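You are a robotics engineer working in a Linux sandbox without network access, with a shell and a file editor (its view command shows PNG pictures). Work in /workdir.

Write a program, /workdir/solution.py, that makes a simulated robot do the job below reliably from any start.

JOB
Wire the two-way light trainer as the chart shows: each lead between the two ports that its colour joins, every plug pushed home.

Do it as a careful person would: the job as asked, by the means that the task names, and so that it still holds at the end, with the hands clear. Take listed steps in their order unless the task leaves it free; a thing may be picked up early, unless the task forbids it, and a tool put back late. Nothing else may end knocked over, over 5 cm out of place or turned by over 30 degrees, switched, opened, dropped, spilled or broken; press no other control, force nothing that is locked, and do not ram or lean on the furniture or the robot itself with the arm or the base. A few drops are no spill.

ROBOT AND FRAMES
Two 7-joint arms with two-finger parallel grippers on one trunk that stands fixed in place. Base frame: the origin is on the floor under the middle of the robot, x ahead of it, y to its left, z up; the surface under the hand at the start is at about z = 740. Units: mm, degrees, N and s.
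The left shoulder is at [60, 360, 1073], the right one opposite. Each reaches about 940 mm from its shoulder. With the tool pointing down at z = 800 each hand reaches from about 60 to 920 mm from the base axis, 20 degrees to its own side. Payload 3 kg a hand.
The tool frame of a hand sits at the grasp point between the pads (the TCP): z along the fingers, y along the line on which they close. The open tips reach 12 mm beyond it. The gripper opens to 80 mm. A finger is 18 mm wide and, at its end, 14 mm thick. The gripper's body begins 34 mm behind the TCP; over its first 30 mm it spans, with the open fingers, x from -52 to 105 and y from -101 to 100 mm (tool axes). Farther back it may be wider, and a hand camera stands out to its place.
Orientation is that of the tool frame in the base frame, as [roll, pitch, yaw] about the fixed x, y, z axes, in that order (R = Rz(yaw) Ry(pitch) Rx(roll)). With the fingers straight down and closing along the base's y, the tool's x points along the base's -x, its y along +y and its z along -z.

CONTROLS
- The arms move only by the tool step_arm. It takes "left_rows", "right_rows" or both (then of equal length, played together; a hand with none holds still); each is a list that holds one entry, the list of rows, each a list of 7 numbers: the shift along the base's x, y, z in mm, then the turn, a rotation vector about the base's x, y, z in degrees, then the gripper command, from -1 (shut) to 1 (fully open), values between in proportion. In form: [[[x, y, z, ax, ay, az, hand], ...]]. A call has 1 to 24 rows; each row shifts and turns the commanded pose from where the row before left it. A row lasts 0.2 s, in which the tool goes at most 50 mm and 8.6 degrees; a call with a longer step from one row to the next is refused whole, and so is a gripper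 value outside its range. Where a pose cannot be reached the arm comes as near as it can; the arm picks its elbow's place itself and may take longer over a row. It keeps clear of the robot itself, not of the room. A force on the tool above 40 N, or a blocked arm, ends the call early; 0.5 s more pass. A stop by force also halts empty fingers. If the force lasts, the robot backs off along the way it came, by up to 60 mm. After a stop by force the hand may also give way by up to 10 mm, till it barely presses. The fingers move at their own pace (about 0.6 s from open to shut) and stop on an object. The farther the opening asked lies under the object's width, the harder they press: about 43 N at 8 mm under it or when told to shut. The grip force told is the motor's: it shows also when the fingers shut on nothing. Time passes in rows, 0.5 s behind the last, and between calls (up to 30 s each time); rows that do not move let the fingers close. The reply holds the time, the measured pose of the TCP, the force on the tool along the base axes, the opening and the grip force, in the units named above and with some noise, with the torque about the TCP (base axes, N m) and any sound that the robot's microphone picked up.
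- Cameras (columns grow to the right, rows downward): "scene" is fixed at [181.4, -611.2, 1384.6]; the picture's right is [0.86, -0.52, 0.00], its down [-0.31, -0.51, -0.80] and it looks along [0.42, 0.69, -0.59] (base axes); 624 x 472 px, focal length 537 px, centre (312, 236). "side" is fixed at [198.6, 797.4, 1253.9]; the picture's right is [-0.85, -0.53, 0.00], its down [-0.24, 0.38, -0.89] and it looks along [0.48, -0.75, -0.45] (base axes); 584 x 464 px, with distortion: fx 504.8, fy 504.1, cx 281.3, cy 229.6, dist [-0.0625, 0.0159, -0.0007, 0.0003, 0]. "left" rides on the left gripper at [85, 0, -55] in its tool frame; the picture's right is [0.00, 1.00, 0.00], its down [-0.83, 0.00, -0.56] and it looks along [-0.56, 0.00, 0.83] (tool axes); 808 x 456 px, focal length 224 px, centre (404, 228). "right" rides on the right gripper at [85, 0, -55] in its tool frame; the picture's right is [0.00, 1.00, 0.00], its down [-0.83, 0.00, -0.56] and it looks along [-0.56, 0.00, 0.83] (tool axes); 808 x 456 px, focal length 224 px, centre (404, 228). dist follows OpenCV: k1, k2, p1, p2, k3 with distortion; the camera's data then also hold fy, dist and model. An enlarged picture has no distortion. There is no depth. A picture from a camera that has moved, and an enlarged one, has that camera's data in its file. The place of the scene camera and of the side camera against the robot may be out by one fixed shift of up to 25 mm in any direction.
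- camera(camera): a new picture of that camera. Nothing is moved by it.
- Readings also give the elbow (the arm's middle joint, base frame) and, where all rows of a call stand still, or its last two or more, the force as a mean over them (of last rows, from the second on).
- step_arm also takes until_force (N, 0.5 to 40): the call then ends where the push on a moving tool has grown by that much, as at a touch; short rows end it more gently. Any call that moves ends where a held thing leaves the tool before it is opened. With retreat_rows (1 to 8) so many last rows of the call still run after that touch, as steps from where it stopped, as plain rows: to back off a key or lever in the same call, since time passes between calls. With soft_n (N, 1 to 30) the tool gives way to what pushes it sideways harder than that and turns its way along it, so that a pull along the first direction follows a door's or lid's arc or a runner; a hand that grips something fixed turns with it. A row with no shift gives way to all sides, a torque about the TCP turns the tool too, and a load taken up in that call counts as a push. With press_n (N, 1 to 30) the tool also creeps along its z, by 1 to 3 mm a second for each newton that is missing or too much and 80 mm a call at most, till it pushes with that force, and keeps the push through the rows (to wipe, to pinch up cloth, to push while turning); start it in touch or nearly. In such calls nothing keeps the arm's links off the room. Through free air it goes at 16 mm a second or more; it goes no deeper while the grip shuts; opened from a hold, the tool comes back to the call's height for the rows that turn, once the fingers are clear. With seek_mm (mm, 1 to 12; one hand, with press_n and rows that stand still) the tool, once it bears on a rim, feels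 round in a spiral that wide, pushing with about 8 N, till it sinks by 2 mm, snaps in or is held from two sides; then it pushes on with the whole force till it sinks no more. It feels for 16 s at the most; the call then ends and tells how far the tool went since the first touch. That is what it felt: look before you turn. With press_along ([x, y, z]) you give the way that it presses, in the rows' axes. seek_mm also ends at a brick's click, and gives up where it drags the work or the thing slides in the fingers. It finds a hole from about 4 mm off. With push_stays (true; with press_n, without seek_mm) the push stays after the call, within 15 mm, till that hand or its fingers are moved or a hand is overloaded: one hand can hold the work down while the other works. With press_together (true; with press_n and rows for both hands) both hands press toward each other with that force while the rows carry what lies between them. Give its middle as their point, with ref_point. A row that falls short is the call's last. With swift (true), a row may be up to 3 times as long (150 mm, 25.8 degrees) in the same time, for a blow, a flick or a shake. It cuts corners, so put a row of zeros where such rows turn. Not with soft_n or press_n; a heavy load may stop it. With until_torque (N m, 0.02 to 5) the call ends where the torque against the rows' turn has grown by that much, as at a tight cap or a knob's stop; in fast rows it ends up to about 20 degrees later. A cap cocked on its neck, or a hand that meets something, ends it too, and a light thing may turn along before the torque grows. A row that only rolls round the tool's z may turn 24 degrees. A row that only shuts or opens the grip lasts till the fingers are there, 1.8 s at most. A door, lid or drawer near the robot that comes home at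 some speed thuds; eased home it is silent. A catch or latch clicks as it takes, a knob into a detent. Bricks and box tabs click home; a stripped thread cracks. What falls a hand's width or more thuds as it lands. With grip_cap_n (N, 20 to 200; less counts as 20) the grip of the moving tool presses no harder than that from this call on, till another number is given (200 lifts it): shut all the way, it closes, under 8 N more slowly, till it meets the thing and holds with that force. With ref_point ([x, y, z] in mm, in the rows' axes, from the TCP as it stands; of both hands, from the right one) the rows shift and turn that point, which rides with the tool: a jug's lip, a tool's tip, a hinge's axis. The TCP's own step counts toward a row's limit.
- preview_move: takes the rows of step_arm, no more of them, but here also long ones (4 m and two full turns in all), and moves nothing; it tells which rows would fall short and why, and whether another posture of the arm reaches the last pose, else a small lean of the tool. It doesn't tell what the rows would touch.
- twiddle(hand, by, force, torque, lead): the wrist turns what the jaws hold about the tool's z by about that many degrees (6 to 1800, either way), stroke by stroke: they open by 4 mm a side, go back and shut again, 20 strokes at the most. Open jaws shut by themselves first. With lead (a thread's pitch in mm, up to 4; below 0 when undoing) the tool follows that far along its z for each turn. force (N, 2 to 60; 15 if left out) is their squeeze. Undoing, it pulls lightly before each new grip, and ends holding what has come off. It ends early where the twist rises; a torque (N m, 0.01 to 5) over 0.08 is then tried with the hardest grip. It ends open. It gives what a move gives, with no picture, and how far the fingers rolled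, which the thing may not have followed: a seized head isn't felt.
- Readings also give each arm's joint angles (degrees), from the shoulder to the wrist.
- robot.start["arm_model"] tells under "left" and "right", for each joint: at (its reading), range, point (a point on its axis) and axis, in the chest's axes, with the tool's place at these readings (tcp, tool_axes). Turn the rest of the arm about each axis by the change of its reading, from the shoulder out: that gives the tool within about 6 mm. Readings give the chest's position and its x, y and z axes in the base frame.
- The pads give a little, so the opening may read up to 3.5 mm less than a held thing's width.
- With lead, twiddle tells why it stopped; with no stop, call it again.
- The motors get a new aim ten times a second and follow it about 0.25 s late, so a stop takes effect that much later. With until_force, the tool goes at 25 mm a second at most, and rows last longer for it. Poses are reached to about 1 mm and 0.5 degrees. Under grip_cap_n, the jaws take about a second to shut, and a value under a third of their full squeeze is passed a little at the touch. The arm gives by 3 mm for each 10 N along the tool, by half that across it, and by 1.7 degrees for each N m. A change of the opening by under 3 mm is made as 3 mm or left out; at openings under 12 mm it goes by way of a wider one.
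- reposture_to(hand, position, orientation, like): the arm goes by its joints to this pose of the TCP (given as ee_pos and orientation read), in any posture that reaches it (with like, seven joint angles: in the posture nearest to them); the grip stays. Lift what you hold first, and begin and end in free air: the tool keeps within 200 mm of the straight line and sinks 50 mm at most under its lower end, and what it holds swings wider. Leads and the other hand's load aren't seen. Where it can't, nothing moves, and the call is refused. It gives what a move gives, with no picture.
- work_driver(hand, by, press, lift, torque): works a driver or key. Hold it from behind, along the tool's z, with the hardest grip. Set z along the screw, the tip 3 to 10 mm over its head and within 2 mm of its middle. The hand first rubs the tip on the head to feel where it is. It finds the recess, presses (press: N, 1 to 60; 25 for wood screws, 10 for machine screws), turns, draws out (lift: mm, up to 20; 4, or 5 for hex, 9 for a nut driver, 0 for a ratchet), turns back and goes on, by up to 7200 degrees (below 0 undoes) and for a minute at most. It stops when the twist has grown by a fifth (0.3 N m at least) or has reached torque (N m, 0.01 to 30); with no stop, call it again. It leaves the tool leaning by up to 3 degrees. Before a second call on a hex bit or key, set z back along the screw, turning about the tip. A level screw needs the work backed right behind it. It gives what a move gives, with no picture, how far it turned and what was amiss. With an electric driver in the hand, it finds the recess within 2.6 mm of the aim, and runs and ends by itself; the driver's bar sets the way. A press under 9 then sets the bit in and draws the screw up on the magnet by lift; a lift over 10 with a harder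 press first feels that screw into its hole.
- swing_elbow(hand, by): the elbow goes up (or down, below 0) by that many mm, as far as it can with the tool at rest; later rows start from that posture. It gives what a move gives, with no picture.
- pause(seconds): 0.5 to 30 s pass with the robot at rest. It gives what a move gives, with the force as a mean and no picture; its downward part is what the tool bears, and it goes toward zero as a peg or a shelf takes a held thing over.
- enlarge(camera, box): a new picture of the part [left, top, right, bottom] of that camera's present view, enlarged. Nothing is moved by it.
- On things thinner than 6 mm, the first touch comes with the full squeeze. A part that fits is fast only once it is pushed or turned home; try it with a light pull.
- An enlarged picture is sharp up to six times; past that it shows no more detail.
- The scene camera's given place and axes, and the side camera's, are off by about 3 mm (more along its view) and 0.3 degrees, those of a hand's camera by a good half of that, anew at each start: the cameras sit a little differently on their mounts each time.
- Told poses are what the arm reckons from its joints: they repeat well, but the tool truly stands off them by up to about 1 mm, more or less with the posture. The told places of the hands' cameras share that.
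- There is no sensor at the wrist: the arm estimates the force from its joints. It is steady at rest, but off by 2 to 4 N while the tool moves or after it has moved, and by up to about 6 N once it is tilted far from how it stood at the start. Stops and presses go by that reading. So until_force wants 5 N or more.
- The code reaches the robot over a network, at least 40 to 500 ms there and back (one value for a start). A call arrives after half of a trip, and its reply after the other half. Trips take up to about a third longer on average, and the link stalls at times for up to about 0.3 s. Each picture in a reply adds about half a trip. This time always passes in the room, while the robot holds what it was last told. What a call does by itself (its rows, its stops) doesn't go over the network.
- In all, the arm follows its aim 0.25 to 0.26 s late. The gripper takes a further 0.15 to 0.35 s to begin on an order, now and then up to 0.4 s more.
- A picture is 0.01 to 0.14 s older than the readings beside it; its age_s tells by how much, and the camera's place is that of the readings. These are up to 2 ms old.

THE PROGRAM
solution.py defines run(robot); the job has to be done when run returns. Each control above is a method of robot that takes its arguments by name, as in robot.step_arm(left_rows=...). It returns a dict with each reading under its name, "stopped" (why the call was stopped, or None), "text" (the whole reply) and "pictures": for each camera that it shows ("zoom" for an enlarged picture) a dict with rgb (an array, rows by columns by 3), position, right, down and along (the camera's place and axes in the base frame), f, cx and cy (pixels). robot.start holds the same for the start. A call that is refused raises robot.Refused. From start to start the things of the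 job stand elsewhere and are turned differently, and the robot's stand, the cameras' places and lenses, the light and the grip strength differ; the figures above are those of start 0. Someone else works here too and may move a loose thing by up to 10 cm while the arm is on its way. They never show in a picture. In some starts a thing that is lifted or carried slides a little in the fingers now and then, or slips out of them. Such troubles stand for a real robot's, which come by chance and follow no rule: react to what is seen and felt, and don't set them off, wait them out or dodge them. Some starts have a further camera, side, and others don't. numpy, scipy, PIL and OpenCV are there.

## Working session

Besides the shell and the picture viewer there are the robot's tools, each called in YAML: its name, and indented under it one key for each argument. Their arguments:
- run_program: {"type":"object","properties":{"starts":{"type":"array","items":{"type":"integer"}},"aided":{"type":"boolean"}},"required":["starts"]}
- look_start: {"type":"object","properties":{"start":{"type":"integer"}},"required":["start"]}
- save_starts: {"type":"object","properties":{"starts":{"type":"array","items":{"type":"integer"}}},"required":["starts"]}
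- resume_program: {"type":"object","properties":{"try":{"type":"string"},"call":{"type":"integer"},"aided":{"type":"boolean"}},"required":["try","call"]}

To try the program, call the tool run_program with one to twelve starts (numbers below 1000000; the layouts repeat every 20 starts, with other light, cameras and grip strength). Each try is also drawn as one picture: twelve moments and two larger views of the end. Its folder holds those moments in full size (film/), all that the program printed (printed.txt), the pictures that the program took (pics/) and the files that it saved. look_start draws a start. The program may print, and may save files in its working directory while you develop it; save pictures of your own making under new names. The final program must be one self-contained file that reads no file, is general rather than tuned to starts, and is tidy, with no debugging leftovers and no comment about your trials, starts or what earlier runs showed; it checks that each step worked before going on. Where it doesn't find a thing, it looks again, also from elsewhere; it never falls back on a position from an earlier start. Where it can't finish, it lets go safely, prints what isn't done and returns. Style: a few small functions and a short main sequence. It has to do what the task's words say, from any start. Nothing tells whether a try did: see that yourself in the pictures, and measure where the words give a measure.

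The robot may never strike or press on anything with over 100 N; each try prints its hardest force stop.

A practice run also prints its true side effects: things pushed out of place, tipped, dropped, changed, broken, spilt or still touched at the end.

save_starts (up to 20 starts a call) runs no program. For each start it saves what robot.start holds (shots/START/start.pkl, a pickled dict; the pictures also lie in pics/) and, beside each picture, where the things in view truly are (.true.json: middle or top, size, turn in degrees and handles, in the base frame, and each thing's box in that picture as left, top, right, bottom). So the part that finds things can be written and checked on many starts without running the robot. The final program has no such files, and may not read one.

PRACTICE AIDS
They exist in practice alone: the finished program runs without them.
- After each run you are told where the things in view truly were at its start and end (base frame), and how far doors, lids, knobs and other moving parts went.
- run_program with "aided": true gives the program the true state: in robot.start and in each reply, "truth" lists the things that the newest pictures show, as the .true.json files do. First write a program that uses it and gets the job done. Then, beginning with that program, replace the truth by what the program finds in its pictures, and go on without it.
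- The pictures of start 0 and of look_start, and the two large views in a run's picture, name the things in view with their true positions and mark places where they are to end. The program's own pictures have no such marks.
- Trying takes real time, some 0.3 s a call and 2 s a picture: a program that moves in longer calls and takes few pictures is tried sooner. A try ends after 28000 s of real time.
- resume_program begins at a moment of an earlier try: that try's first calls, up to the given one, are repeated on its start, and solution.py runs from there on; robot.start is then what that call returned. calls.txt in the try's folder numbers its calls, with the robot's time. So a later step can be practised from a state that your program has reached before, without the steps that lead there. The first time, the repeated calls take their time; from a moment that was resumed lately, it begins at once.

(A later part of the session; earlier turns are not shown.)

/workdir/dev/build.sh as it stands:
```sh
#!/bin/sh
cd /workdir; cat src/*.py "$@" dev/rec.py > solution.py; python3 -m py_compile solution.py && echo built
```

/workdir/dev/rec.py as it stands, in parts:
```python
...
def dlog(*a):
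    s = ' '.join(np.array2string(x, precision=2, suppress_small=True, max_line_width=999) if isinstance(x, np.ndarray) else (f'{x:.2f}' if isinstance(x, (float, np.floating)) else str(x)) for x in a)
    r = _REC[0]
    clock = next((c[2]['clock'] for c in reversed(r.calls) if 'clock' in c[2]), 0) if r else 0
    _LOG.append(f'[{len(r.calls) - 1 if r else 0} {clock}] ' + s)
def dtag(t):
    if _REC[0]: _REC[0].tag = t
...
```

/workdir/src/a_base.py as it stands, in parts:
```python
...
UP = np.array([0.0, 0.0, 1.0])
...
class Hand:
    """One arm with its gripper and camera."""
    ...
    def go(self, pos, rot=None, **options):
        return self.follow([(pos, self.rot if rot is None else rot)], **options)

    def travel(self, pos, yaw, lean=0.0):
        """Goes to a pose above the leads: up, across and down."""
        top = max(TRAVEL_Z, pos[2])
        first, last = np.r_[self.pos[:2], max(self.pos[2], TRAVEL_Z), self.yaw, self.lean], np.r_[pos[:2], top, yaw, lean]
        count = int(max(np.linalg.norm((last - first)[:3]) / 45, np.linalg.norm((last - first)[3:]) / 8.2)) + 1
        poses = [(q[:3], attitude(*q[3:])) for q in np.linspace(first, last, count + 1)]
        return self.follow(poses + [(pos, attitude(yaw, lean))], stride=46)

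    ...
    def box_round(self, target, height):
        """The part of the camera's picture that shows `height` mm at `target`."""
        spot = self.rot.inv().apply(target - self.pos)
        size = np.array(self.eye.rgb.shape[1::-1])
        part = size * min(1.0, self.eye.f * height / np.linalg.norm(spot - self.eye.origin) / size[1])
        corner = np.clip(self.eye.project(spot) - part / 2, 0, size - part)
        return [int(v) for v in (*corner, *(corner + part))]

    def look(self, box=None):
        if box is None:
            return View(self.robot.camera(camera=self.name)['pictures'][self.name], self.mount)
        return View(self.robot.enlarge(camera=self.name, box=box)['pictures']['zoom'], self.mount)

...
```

View /workdir/tmp/a.jpg

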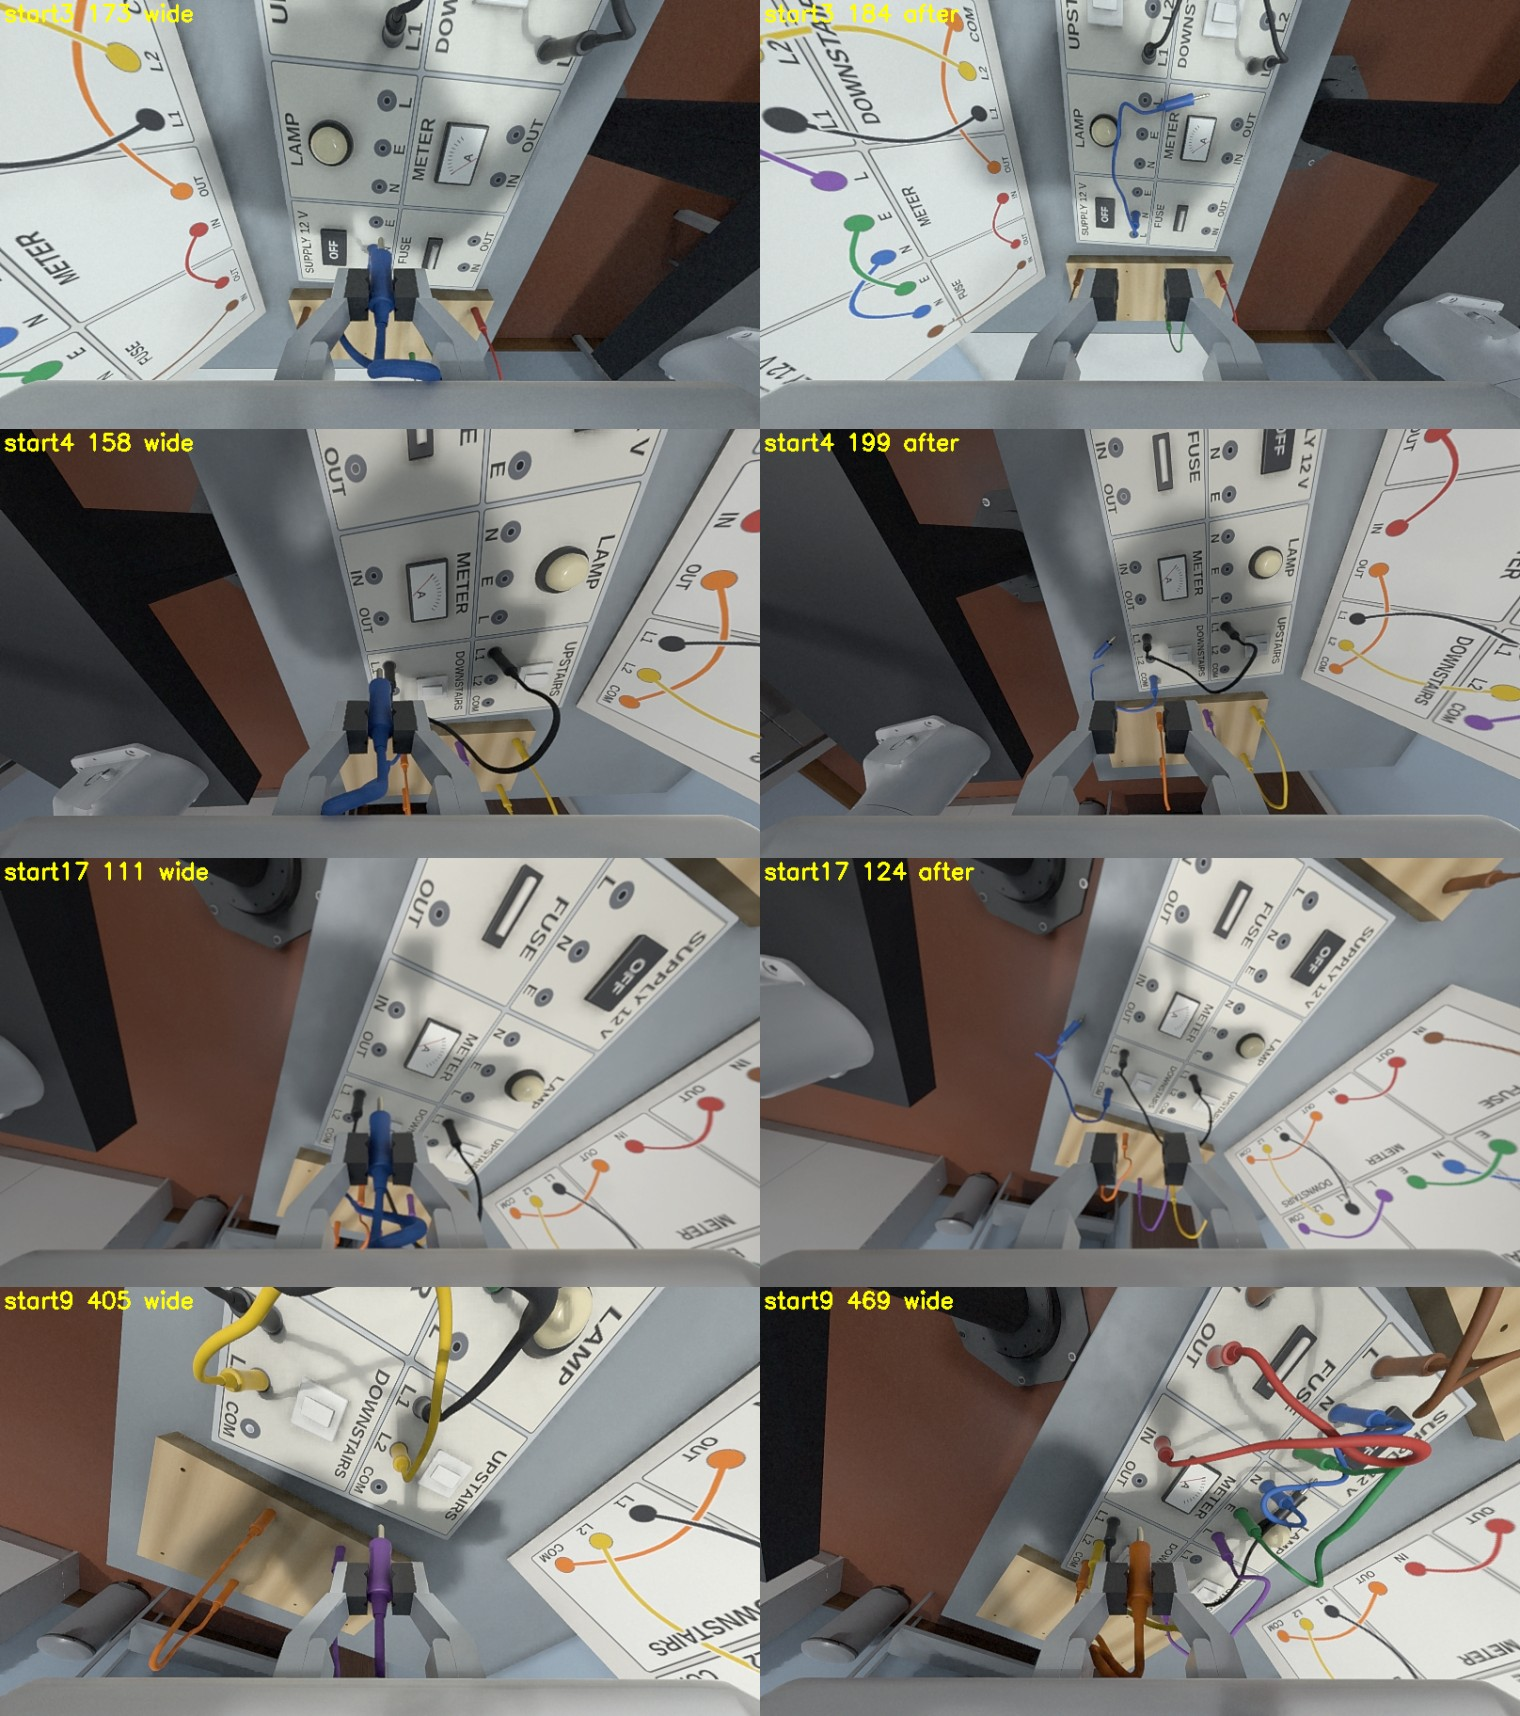

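```bash
cd /workdir && cat > dev/e8.py <<'E'


def run(robot):
    l, r = Hand(robot, 'left'), Hand(robot, 'right')
    r.opening = 22
    target = r.pos + [-30, 50, 60]
    dtag('side')
    l.travel(target + [-150, 200, 70], -55, -40)
    for k in range(8):
        l.look(l.box_round(target, 230)); 
        r.go(r.pos + 20 * UP, stride=10)
        dlog(r.pos, r.force, r.reply.get('heard'))
E
dev/build.sh dev/e8.py; sed -n '414,419p' runs/010_start9/calls.txt | cut -c1-150
```

```text
built
414 611.5 s step_arm
415 613.6 s step_arm
416 615.1 s step_arm
417 616.5 s step_arm
418 616.7 s camera
419 622.2 s step_arm
```

resume_program:
  try: "010_start9"
  call: 415

```text
start 9: the program ran to its end; ended at 614 s after 0 calls; force stops 0; side effects: purple lead is still touched; picture: runs/011_start9/film.png
truly, at the start (base frame, mm): red lead middle [474.0, 354.0, 850.0]; red plug middle [474.0, 419.0, 773.0], turned -90.0 degrees; red plug middle [474.0, 289.0, 773.0], turned -90.0 degrees; green lead middle [559.0, 354.0, 850.0]; green plug middle [559.0, 419.0, 773.0], turned -90.0 degrees; green plug middle [559.0, 289.0, 773.0], turned -90.0 degrees; black lead middle [644.0, 354.0, 850.0]; black plug middle [644.0, 419.0, 773.0], turned -90.0 degrees; black plug middle [644.0, 289.0, 773.0], turned -90.0 degrees; brown lead middle [729.0, 354.0, 850.0]; brown plug middle [729.0, 419.0, 773.0], turned -90.0 degrees; brown plug middle [729.0, 289.0, 773.0], turned -90.0 degrees; blue lead middle [474.0, -246.0, 850.0]; blue plug middle [474.0, -181.0, 773.0], turned -90.0 degrees; blue plug middle [474.0, -311.0, 773.0], turned -90.0 degrees; orange lead middle [559.0, -246.0, 850.0]
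truly, at the end (base frame, mm): red lead middle [512.0, 116.0, 861.0]; red plug middle [486.0, 139.0, 791.0], turned 64.0 degrees; red plug middle [496.0, 68.0, 791.0], turned -131.0 degrees; green lead middle [597.0, 104.0, 856.0]; green plug middle [597.0, 140.0, 791.0], turned 145.0 degrees; green plug middle [608.0, 65.0, 791.0], turned -23.0 degrees; black lead middle [571.0, -4.0, 865.0]; black plug middle [510.0, -27.0, 791.0], turned 151.0 degrees; black plug middle [619.0, -11.0, 791.0], turned -59.0 degrees; brown lead middle [531.0, 188.0, 854.0]; brown plug middle [586.0, 211.0, 791.0], turned 74.0 degrees; brown plug middle [480.0, 179.0, 791.0], turned 115.0 degrees; blue lead middle [588.0, 127.0, 828.0]; blue plug middle [592.0, 175.0, 791.0], turned 40.0 degrees; blue plug middle [603.0, 100.0, 791.0], turned 135.0 degrees; orange lead middle [557.0, -239.0, 848.0]
KeyError: 'left'
```

```bash
cd /workdir && ls -la . src dev && wc -l src/*.py
```

```text
.:
total 88
drwxr-xr-x 10 agent agent  4096 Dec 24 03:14 .
drwxr-xr-x 22 root  root   4096 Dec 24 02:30 ..
drwxr-xr-x  2 agent agent  4096 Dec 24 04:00 __pycache__
drwxr-xr-x  2 agent agent  4096 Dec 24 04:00 dev
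drwxr-xr-x  2 agent agent  4096 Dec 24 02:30 pics
drwxr-xr-x 22 agent agent  4096 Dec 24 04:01 runs
drwxr-xr-x 22 agent agent  4096 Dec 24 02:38 shots
-rw-r--r--  1 agent agent 44854 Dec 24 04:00 solution.py
drwxr-xr-x  2 agent agent  4096 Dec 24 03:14 src
drwxr-xr-x  3 agent agent  4096 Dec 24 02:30 start0
drwxr-xr-x  2 agent agent  4096 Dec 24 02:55 tmp

dev:
total 88
drwxr-xr-x  2 agent agent 4096 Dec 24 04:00 .
drwxr-xr-x 10 agent agent 4096 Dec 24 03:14 ..
-rwxr-xr-x  1 agent agent  115 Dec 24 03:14 build.sh
-rw-r--r--  1 agent agent  715 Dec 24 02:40 e1.py
-rw-r--r--  1 agent agent  778 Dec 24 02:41 e2.py
-rw-r--r--  1 agent agent 1023 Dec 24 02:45 e3.py
-rw-r--r--  1 agent agent 1395 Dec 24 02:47 e4.py
-rw-r--r--  1 agent agent  932 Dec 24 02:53 e5.py
-rw-r--r--  1 agent agent 1492 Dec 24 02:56 e6.py
-rw-r--r--  1 agent agent  330 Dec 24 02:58 e7.py
-rw-r--r--  1 agent agent  349 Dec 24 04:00 e8.py
-rw-r--r--  1 agent agent  782 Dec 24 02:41 geo.py
-rw-r--r--  1 agent agent 1303 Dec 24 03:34 held.py
-rw-r--r--  1 agent agent 3262 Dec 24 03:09 layouts.pkl
-rw-r--r--  1 agent agent 3986 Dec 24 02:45 lib0.py
-rw-r--r--  1 agent agent  920 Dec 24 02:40 mont.py
-rw-r--r--  1 agent agent 1232 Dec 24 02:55 off.py
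-rw-r--r--  1 agent agent 1354 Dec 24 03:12 plan_test.py
-rw-r--r--  1 agent agent 1724 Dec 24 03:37 rec.py
-rw-r--r--  1 agent agent  634 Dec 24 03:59 show.py
-rw-r--r--  1 agent agent 1685 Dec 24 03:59 summ.py
-rw-r--r--  1 agent agent  999 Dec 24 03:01 viz.py

src:
total 64
drwxr-xr-x  2 agent agent 4096 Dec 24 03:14 .
drwxr-xr-x 10 agent agent 4096 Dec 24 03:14 ..
-rw-r--r--  1 agent agent 9381 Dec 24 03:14 a_base.py
-rw-r--r--  1 agent agent 8358 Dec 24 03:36 b_find.py
-rw-r--r--  1 agent agent 6736 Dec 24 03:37 c_plug.py
-rw-r--r--  1 agent agent 8505 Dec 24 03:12 d_plan.py
-rw-r--r--  1 agent agent 9801 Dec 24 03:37 e_act.py
  224 src/a_base.py
  162 src/b_find.py
  126 src/c_plug.py
  156 src/d_plan.py
  222 src/e_act.py
  890 total
```

```bash
cd /workdir && cat src/a_base.py src/b_find.py
```

```text
"""Wires the two-way light trainer as its chart shows.

A lead is walked from its rack to its ports one plug at a time, so that its other plug always
stands in a hole.  Everything is measured with the hand cameras.
"""
import heapq
import itertools
from collections import namedtuple

import cv2
import numpy as np
from scipy import ndimage
from scipy.optimize import least_squares, linear_sum_assignment
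from scipy.spatial import cKDTree
from scipy.spatial.transform import Rotation as Rot

UP = np.array([0.0, 0.0, 1.0])
TABLE_Z = 740.0

# The trainer: its ports in its own frame (x away from the robot, y to the left).
PORT_NAMES = ['SUPPLY L', 'SUPPLY N', 'SUPPLY E', 'LAMP N', 'LAMP E', 'LAMP L', 'UPSTAIRS L1',
              'UPSTAIRS L2', 'UPSTAIRS COM', 'FUSE IN', 'FUSE OUT', 'METER IN', 'METER OUT',
              'DOWNSTAIRS L1', 'DOWNSTAIRS L2', 'DOWNSTAIRS COM']
PORTS = np.array([(55, y) for y in (148, 112, 76, 36, 0, -36, -76, -112, -148)]
                 + [(-55, y) for y in (132, 92, 20, -20, -76, -112, -148)], float)
PORT_RADIUS = 7.5
PANEL_HEIGHT = 40.0

# A rack: its top and its holes in its own frame.
RACK_SIZE = np.array([305.0, 170.0])
RACK_HOLES = np.array([(x, y) for x in (-127.5, -42.5, 42.5, 127.5) for y in (-65, 65)])
RACK_HEIGHT = 22.0

# The chart: an A3 sheet that leans back and shows the ports as dots.
CHART_SCALE = 1.135
CHART_HALF_WIDTH = 210.0

# The hand, in its own frame.
FREE_SIGHT = np.array([-0.35, 0.0, 0.94])
WRIST_ANGLES = np.arange(-195.0, 106.0, 12.0)
TRAVEL_Z = 985.0


class Trouble(Exception):
    """A step did not work."""


def unit(v):
    return v / np.linalg.norm(v, axis=-1, keepdims=True)


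def turn2(angle):
    return np.array([[np.cos(angle), -np.sin(angle)], [np.sin(angle), np.cos(angle)]])


def wrap(degrees):
    return (degrees + 180) % 360 - 180


def bearing(v):
    return np.degrees(np.arctan2(v[..., 1], v[..., 0]))


def at_height(xy, z):
    xy = np.asarray(xy, float)[..., :2]
    return np.concatenate([xy, np.full(xy.shape[:-1] + (1,), float(z))], axis=-1)


def attitude(yaw, lean=0.0):
    """Fingers down with the camera looking towards `yaw`; `lean` raises the camera's side."""
    return Rot.from_euler('ZY', [yaw, 180 + lean], degrees=True)


def heading(yaw):
    yaw = np.radians(yaw)
    return np.stack([np.cos(yaw), np.sin(yaw), 0 * yaw], axis=-1)


def lattice(*ranges):
    """All combinations of values from (half width, step) ranges round zero."""
    axes = [np.arange(-round(half / step), round(half / step) + 1) * step for half, step in ranges]
    return np.stack(np.meshgrid(*axes, indexing='ij'), axis=-1).reshape(-1, len(axes))


def placed(points, pose):
    """Points of a level thing in the base frame, for its pose: x, y, z of its top and its turn."""
    return at_height(points @ turn2(pose[3]).T + pose[:2], pose[2])


def tint(rgb, white):
    """A colour as three numbers that change little with the light."""
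    red, green, blue = np.moveaxis(np.log(150 * rgb / white + 4), -1, 0)
    return np.stack([red - green, green - blue, 0.6 * np.maximum.reduce([red, green, blue])], axis=-1)


class View:
    """A picture with its camera's place in the base frame."""

    def __init__(self, picture, mount=np.zeros(6), pixels=True):
        self.picture = picture
        self.rgb = np.asarray(picture['rgb'], np.float32) if pixels else None
        told = np.array([picture['right'], picture['down'], picture['along']], float)
        self.axes = Rot.from_rotvec(mount[3:], degrees=True).as_matrix() @ told
        self.origin = np.asarray(picture['position'], float) + mount[:3] @ told
        self.f = picture['f']
        self.centre = np.array([picture['cx'], picture['cy']], float)

    def project(self, points):
        v = (np.asarray(points, float) - self.origin) @ self.axes.T
        return self.centre + self.f * v[..., :2] / np.maximum(v[..., 2:], 1e-3)

    def rays(self, pixels):
        v = (np.asarray(pixels, float) - self.centre) / self.f
        return unit(v @ self.axes[:2] + self.axes[2])

    def on_level(self, pixels, z):
        rays = self.rays(pixels)
        return self.origin + rays * (z - self.origin[2]) / rays[..., 2:]

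    def read(self, pixels, image=None):
        """Interpolated picture values; NaN outside the picture."""
        image = self.rgb if image is None else image
        flat = np.clip(np.reshape(pixels, (-1, 2)) - 0.5, -9, 9999).astype(np.float32)
        count = len(flat)
        grid = np.pad(flat, ((0, -count % 256), (0, 0))).reshape(-1, 256, 2)
        values = cv2.remap(image, grid, None, cv2.INTER_LINEAR, borderValue=(np.nan,) * 4)
        return values.reshape(grid.shape[0] * 256, -1)[:count].reshape(
            np.shape(pixels)[:-1] + image.shape[2:])

    def sample(self, points, image=None):
        return self.read(self.project(points), image)

    def from_above(self, low, high, z, step=1.0):
        """The level z as a map: index [i, j] lies at low + step * (i, j)."""
        grid = np.mgrid[low[0]:high[0]:step, low[1]:high[1]:step].transpose(1, 2, 0)
        return self.sample(at_height(grid, z))


class Hand:
    """One arm with its gripper and camera."""

    def __init__(self, robot, name):
        self.robot, self.name = robot, name
        self.side = 1 if name == 'left' else -1
        self.shoulder = np.array(robot.start['arm_model'][name]['point'][0][:2]) + robot.start['chest position'][:2]
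        self.mount = np.zeros(6)
        self.white = np.ones(3)
        self.opening = 80.0
        self.take(robot.start)
        self.eye = View(robot.start['pictures'][name])  # the camera in the hand's own frame
        self.eye.origin = self.rot.inv().apply(self.eye.origin - self.pos)
        self.eye.axes = self.rot.inv().apply(self.eye.axes)

    def take(self, reply):
        self.reply = reply
        self.pos = np.array(reply[self.name + '_ee_pos'], float)
        self.rot = Rot.from_euler('xyz', reply[self.name + '_orientation'], degrees=True)
        self.force = np.array(reply[self.name + '_contact_force'], float)
        self.width = reply[self.name + '_grip_width']

    def yaw_for(self, pos, wrist):
        """The yaw at `pos` for that angle of the last joint."""
        return bearing(pos[..., :2] - self.shoulder) + self.side * wrist

    @property
    def yaw(self):
        """The present yaw, counted so that the wrist can turn straight on to any other."""
        middle = self.yaw_for(self.pos, np.mean(WRIST_ANGLES))
        return middle + wrap(bearing(self.rot.apply([0, 1, 0])) - 90 - middle)

    @property
    def lean(self):
        return np.degrees(np.arcsin(self.rot.apply([1, 0, 0])[2]))

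    def play(self, steps, **options):
        """Plays rows of shift and turn; False if the arm was stopped on the way."""
        rows = [[float(v) for v in step] + [self.opening / 40 - 1] for step in steps]
        for first in range(0, len(rows), 24):
            self.take(self.robot.step_arm(**{self.name + '_rows': [rows[first:first + 24]]}, **options))
            if self.reply['stopped']:
                return False
        return True

    def follow(self, poses, stride=40.0, **options):
        steps, pos, rot = [], self.pos, self.rot
        for next_pos, next_rot in poses:
            step = np.r_[next_pos - pos, (next_rot * rot.inv()).as_rotvec(degrees=True)]
            count = int(max(np.linalg.norm(step[:3]) / stride, np.linalg.norm(step[3:]) / 8.4)) + 1
            steps += [step / count] * count
            pos, rot = np.asarray(next_pos, float), next_rot
        return self.play(steps, **options)

    def go(self, pos, rot=None, **options):
        return self.follow([(pos, self.rot if rot is None else rot)], **options)

    def travel(self, pos, yaw, lean=0.0):
        """Goes to a pose above the leads: up, across and down."""
        top = max(TRAVEL_Z, pos[2])
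        first, last = np.r_[self.pos[:2], max(self.pos[2], TRAVEL_Z), self.yaw, self.lean], np.r_[pos[:2], top, yaw, lean]
        count = int(max(np.linalg.norm((last - first)[:3]) / 45, np.linalg.norm((last - first)[3:]) / 8.2)) + 1
        poses = [(q[:3], attitude(*q[3:])) for q in np.linspace(first, last, count + 1)]
        return self.follow(poses + [(pos, attitude(yaw, lean))], stride=46)

    def grip(self, opening):
        self.opening = opening
        self.play([np.zeros(6)])

    def box_round(self, target, height):
        """The part of the camera's picture that shows `height` mm at `target`."""
        spot = self.rot.inv().apply(target - self.pos)
        size = np.array(self.eye.rgb.shape[1::-1])
        part = size * min(1.0, self.eye.f * height / np.linalg.norm(spot - self.eye.origin) / size[1])
        corner = np.clip(self.eye.project(spot) - part / 2, 0, size - part)
        return [int(v) for v in (*corner, *(corner + part))]

    def look(self, box=None):
        if box is None:
            return View(self.robot.camera(camera=self.name)['pictures'][self.name], self.mount)
        return View(self.robot.enlarge(camera=self.name, box=box)['pictures']['zoom'], self.mount)

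    def look_from(self, target, yaw, lean, distance, height):
        """Brings `target` into the part of the picture that the fingers leave free, and looks."""
        self.travel(target - attitude(yaw, lean).apply(self.eye.origin + distance * FREE_SIGHT), yaw, lean)
        return self.look(self.box_round(target, height))


# ---------------------------------------------------------------- the trainer

def find_discs(view, low, high, z):
    """Middles of the dark discs of a port's size on the level z."""
    grey = view.from_above(low, high, z).mean(axis=2)
    seen = ndimage.minimum_filter(np.isfinite(grey), 23)
    grey = np.nan_to_num(grey)
    radius = np.hypot(*np.mgrid[-12:13, -12:13])
    mask = ((radius > 3.5) & (radius < 11.5)).astype(np.float32)
    pattern = np.clip((radius - PORT_RADIUS) / 2, -0.5, 0.5)
    pattern = ((pattern - np.average(pattern, weights=mask)) * mask).astype(np.float32)
    mean = cv2.filter2D(grey, -1, mask / mask.sum())
    spread = np.maximum(cv2.filter2D(grey ** 2, -1, mask / mask.sum()) - mean ** 2, 0)
    spread += 4 + (0.05 * mean) ** 2
    score = seen * cv2.filter2D(grey, -1, pattern) / np.sqrt(spread * mask.sum() * (pattern ** 2).sum())
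    return np.argwhere((score == ndimage.maximum_filter(score, 11)) & (score > 0.6)) + np.asarray(low)


def match_ports(spots, scales=(0.97, 1.03), max_turn=1.0, slack=4.0):
    """The best fit of the port pattern to the spots: score, middle, and scale and turn as one number."""
    model, found = PORTS @ [1, 1j], spots @ [1, 1j]
    a, b = np.nonzero(np.triu(np.abs(model[:, None] - model) > 100))
    i, j = np.nonzero(~np.eye(len(found), dtype=bool))
    ratio = (found[j] - found[i])[:, None] / (model[b] - model[a])
    pair, ports = np.nonzero((np.abs(ratio) > scales[0]) & (np.abs(ratio) < scales[1])
                             & (np.abs(np.angle(ratio)) < max_turn))
    if not len(pair):
        return 0, None, None
    ratio = ratio[pair, ports]
    middle = found[i[pair]] - ratio * model[a[ports]]
    laid = middle[:, None] + ratio[:, None] * model
    miss = cKDTree(spots).query(np.stack([laid.real, laid.imag], axis=-1))[0] / np.abs(ratio)[:, None]
    score = (1 - np.minimum(miss / slack, 1) ** 2).sum(axis=1)
    best = score.argmax()
    return score[best], middle[best], ratio[best]


def measure_port(view, place):
    """The pixel of the middle of the port that lies within 3 mm of `place`; None if it is hidden."""
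    angles = np.linspace(0, 2 * np.pi, 36, endpoint=False)
    spokes = np.c_[np.cos(angles), np.sin(angles), 0 * angles]
    radii = np.arange(3.5, 11.6, 0.2)
    place = np.array(place, float)
    for _ in range(2):
        grey = view.sample(place + spokes[:, None] * radii[:, None]).mean(axis=2)
        rise = ndimage.gaussian_filter1d(np.log(np.nan_to_num(grey, nan=0) + 10), 2, axis=1, order=1)
        peak = rise[:, 1:-1].argmax(axis=1) + 1
        before, top, after = (rise[np.arange(len(peak)), peak + k] for k in (-1, 0, 1))
        edge = radii[peak] + 0.1 * np.clip((before - after) / (before - 2 * top + after - 1e-9), -1, 1)
        clear = (top > 0.025) & np.isfinite(grey).all(axis=1)
        if clear.sum() < 20:
            return None
        fit = least_squares(lambda q: (spokes[:, :2] @ q[:2] + q[2] - edge)[clear], [0, 0, PORT_RADIUS],
                            loss='cauchy', f_scale=0.2)
        place[:2] += fit.x[:2]
    if (np.abs(fit.fun) < 0.35).sum() < 22 or abs(fit.x[2] - PORT_RADIUS) > 0.6:
        return None
    return view.project(place)


def sight_ports(view, pose):
    """Which ports the view shows, and at which pixels."""
    pixels = {i: measure_port(view, place) for i, place in enumerate(placed(PORTS, pose))}
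    seen = [i for i, pixel in pixels.items() if pixel is not None]
    return seen, np.array([pixels[i] for i in seen]).reshape(-1, 2)


def search_trainer(view, z):
    """The trainer's rough pose, from anywhere in the view; None if it is not there."""
    low, high = view.origin[:2] - 450, view.origin[:2] + 450
    score, middle, ratio = match_ports(find_discs(view, low, high, z))
    return np.array([middle.real, middle.imag, z, np.angle(ratio)]) if score > 7.5 else None


def calibrate(sightings, pose):
    """One camera's mounting error and the trainer's pose, from views taken from several sides."""
    def misses(q):
        out = [q[:3] / 6, q[3:6] / 0.6, [(q[8] - pose[2]) / 15]]
        for view, seen, pixels in sightings:
            places = placed(PORTS, q[6:])[seen]
            out.append((View(view.picture, q[:6], False).on_level(pixels, q[8]) - places)[:, :2].ravel())
        return np.concatenate(out)

    fit = least_squares(misses, np.r_[np.zeros(6), pose], loss='soft_l1')
    return fit.x[:6], fit.x[6:], np.std(fit.fun[7:])


def panel_white(view, pose):
    """The colour that the trainer's face has in this camera."""
    return np.nanmedian(view.sample(placed(lattice((90, 6), (150, 6)), pose)), axis=0)


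# ---------------------------------------------------------------- the racks and the chart

def find_rack(view, near):
    """The pose of the wooden rack that lies near that point; None if there is none."""
    warmth = np.log(cv2.GaussianBlur(view.rgb, (0, 0), 1) + 8) @ np.float32([1, 0, -1])
    along = np.linspace(-0.9, 0.9, 10)
    rim = np.array([p for end in (-1, 1) for t in along for p in ((t, end), (end, t))])
    outward = np.trunc(rim)
    best = np.array([near[0], near[1], 0.0])
    for gap, ranges in ((7, ((130, 6), (100, 6), (0.4, 0.04))), (3, ((6, 1), (6, 1), (0.04, 0.008))),
                        (1.5, ((1.5, 0.25), (1.5, 0.25), (0.008, 0.002)))):
        trials = best + lattice(*ranges)
        steps = 0
        for side in (-1, 1):
            points = (rim * RACK_SIZE / 2 + side * gap * outward) @ [1, 1j]
            points = (trials[:, :2] @ [1, 1j])[:, None] + np.exp(1j * trials[:, 2:]) * points
            steps = steps - side * view.sample(at_height(np.dstack([points.real, points.imag]), near[2]), warmth)
        score = np.clip(np.nan_to_num(steps), -0.2, 0.6).mean(axis=1)
        best = trials[score.argmax()]
    dlog('rack', best, score.max())
    return np.array([best[0], best[1], near[2], best[2]]) if score.max() > 0.17 else None


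def plug_colour(view, foot):
    """The colour of the plug that stands with its foot there."""
    points = foot + lattice((2, 2), (2, 2), (10, 2)) + 18 * UP
    return np.nanmedian(view.sample(points), axis=0)


def chart_dots(pose):
    """The chart's dots in the base frame, for the place of their middle and the sheet's three angles."""
    flat = CHART_SCALE * np.c_[0 * PORTS[:, 0], PORTS[:, 1], PORTS[:, 0]]
    return pose[:3] + Rot.from_euler('ZYX', pose[3:], degrees=True).apply(flat)


def find_chart(view, guess):
    """The chart's pose and the tints of its dots.  The tints are None unless every dot is seen."""
    pitch = view.f / np.linalg.norm(guess - view.origin) * CHART_SCALE  # pixels for a mm of the trainer
    radius = 6.5 * pitch
    ink = cv2.GaussianBlur(np.log(view.rgb.min(axis=2) + 10), (0, 0), 1)
    ink = cv2.morphologyEx(ink, cv2.MORPH_CLOSE,
                           cv2.getStructuringElement(cv2.MORPH_ELLIPSE, (2 * int(0.6 * radius) + 1,) * 2))
    blob = cv2.GaussianBlur(ink, (0, 0), 1.2 * radius) - cv2.GaussianBlur(ink, (0, 0), 0.6 * radius)
    spots = np.argwhere((blob == ndimage.maximum_filter(blob, int(2 * radius))) & (blob > 0.1)) + 0.5
    score, middle, ratio = match_ports(spots, (0.7 * pitch, 1.4 * pitch), max_turn=0.3, slack=14)
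    if score < 11:
        return None, None
    laid, spots = middle + ratio * (PORTS @ [1, 1j]), spots[:, ::-1]
    pixels, pose = np.c_[laid.imag, laid.real], np.r_[guess, 0, 30, 0]
    for _ in range(2):
        found = spots[cKDTree(spots).query(pixels)[1]]
        pose = least_squares(lambda q: (view.project(chart_dots(q)) - found).ravel(), pose, loss='soft_l1').x
        pixels = view.project(chart_dots(pose))
    dlog('chart', score, pose, np.abs(pixels - found).max())
    if np.abs(pixels - found).max() > 0.4 * radius:
        return pose, None
    colours = np.median(view.read(pixels[:, None] + lattice((0.4, 0.2), (0.4, 0.2)) * radius), axis=1)
    paper = np.percentile(view.read(pixels[:, None] + lattice((3, 0.5), (3, 0.5)) * radius), 75, axis=1)
    return pose, tint(colours, paper)


def pair_up(tints):
    """Pairs the chart's dots by colour; None if that is in doubt."""
    apart = np.linalg.norm(tints[:, None] - tints, axis=-1) + 99 * np.eye(len(tints))
    mate = apart.argmin(axis=1)
    if (mate[mate] != np.arange(len(mate))).any():
        return None
    return [(dot, int(other)) for dot, other in enumerate(mate) if dot < other]
```

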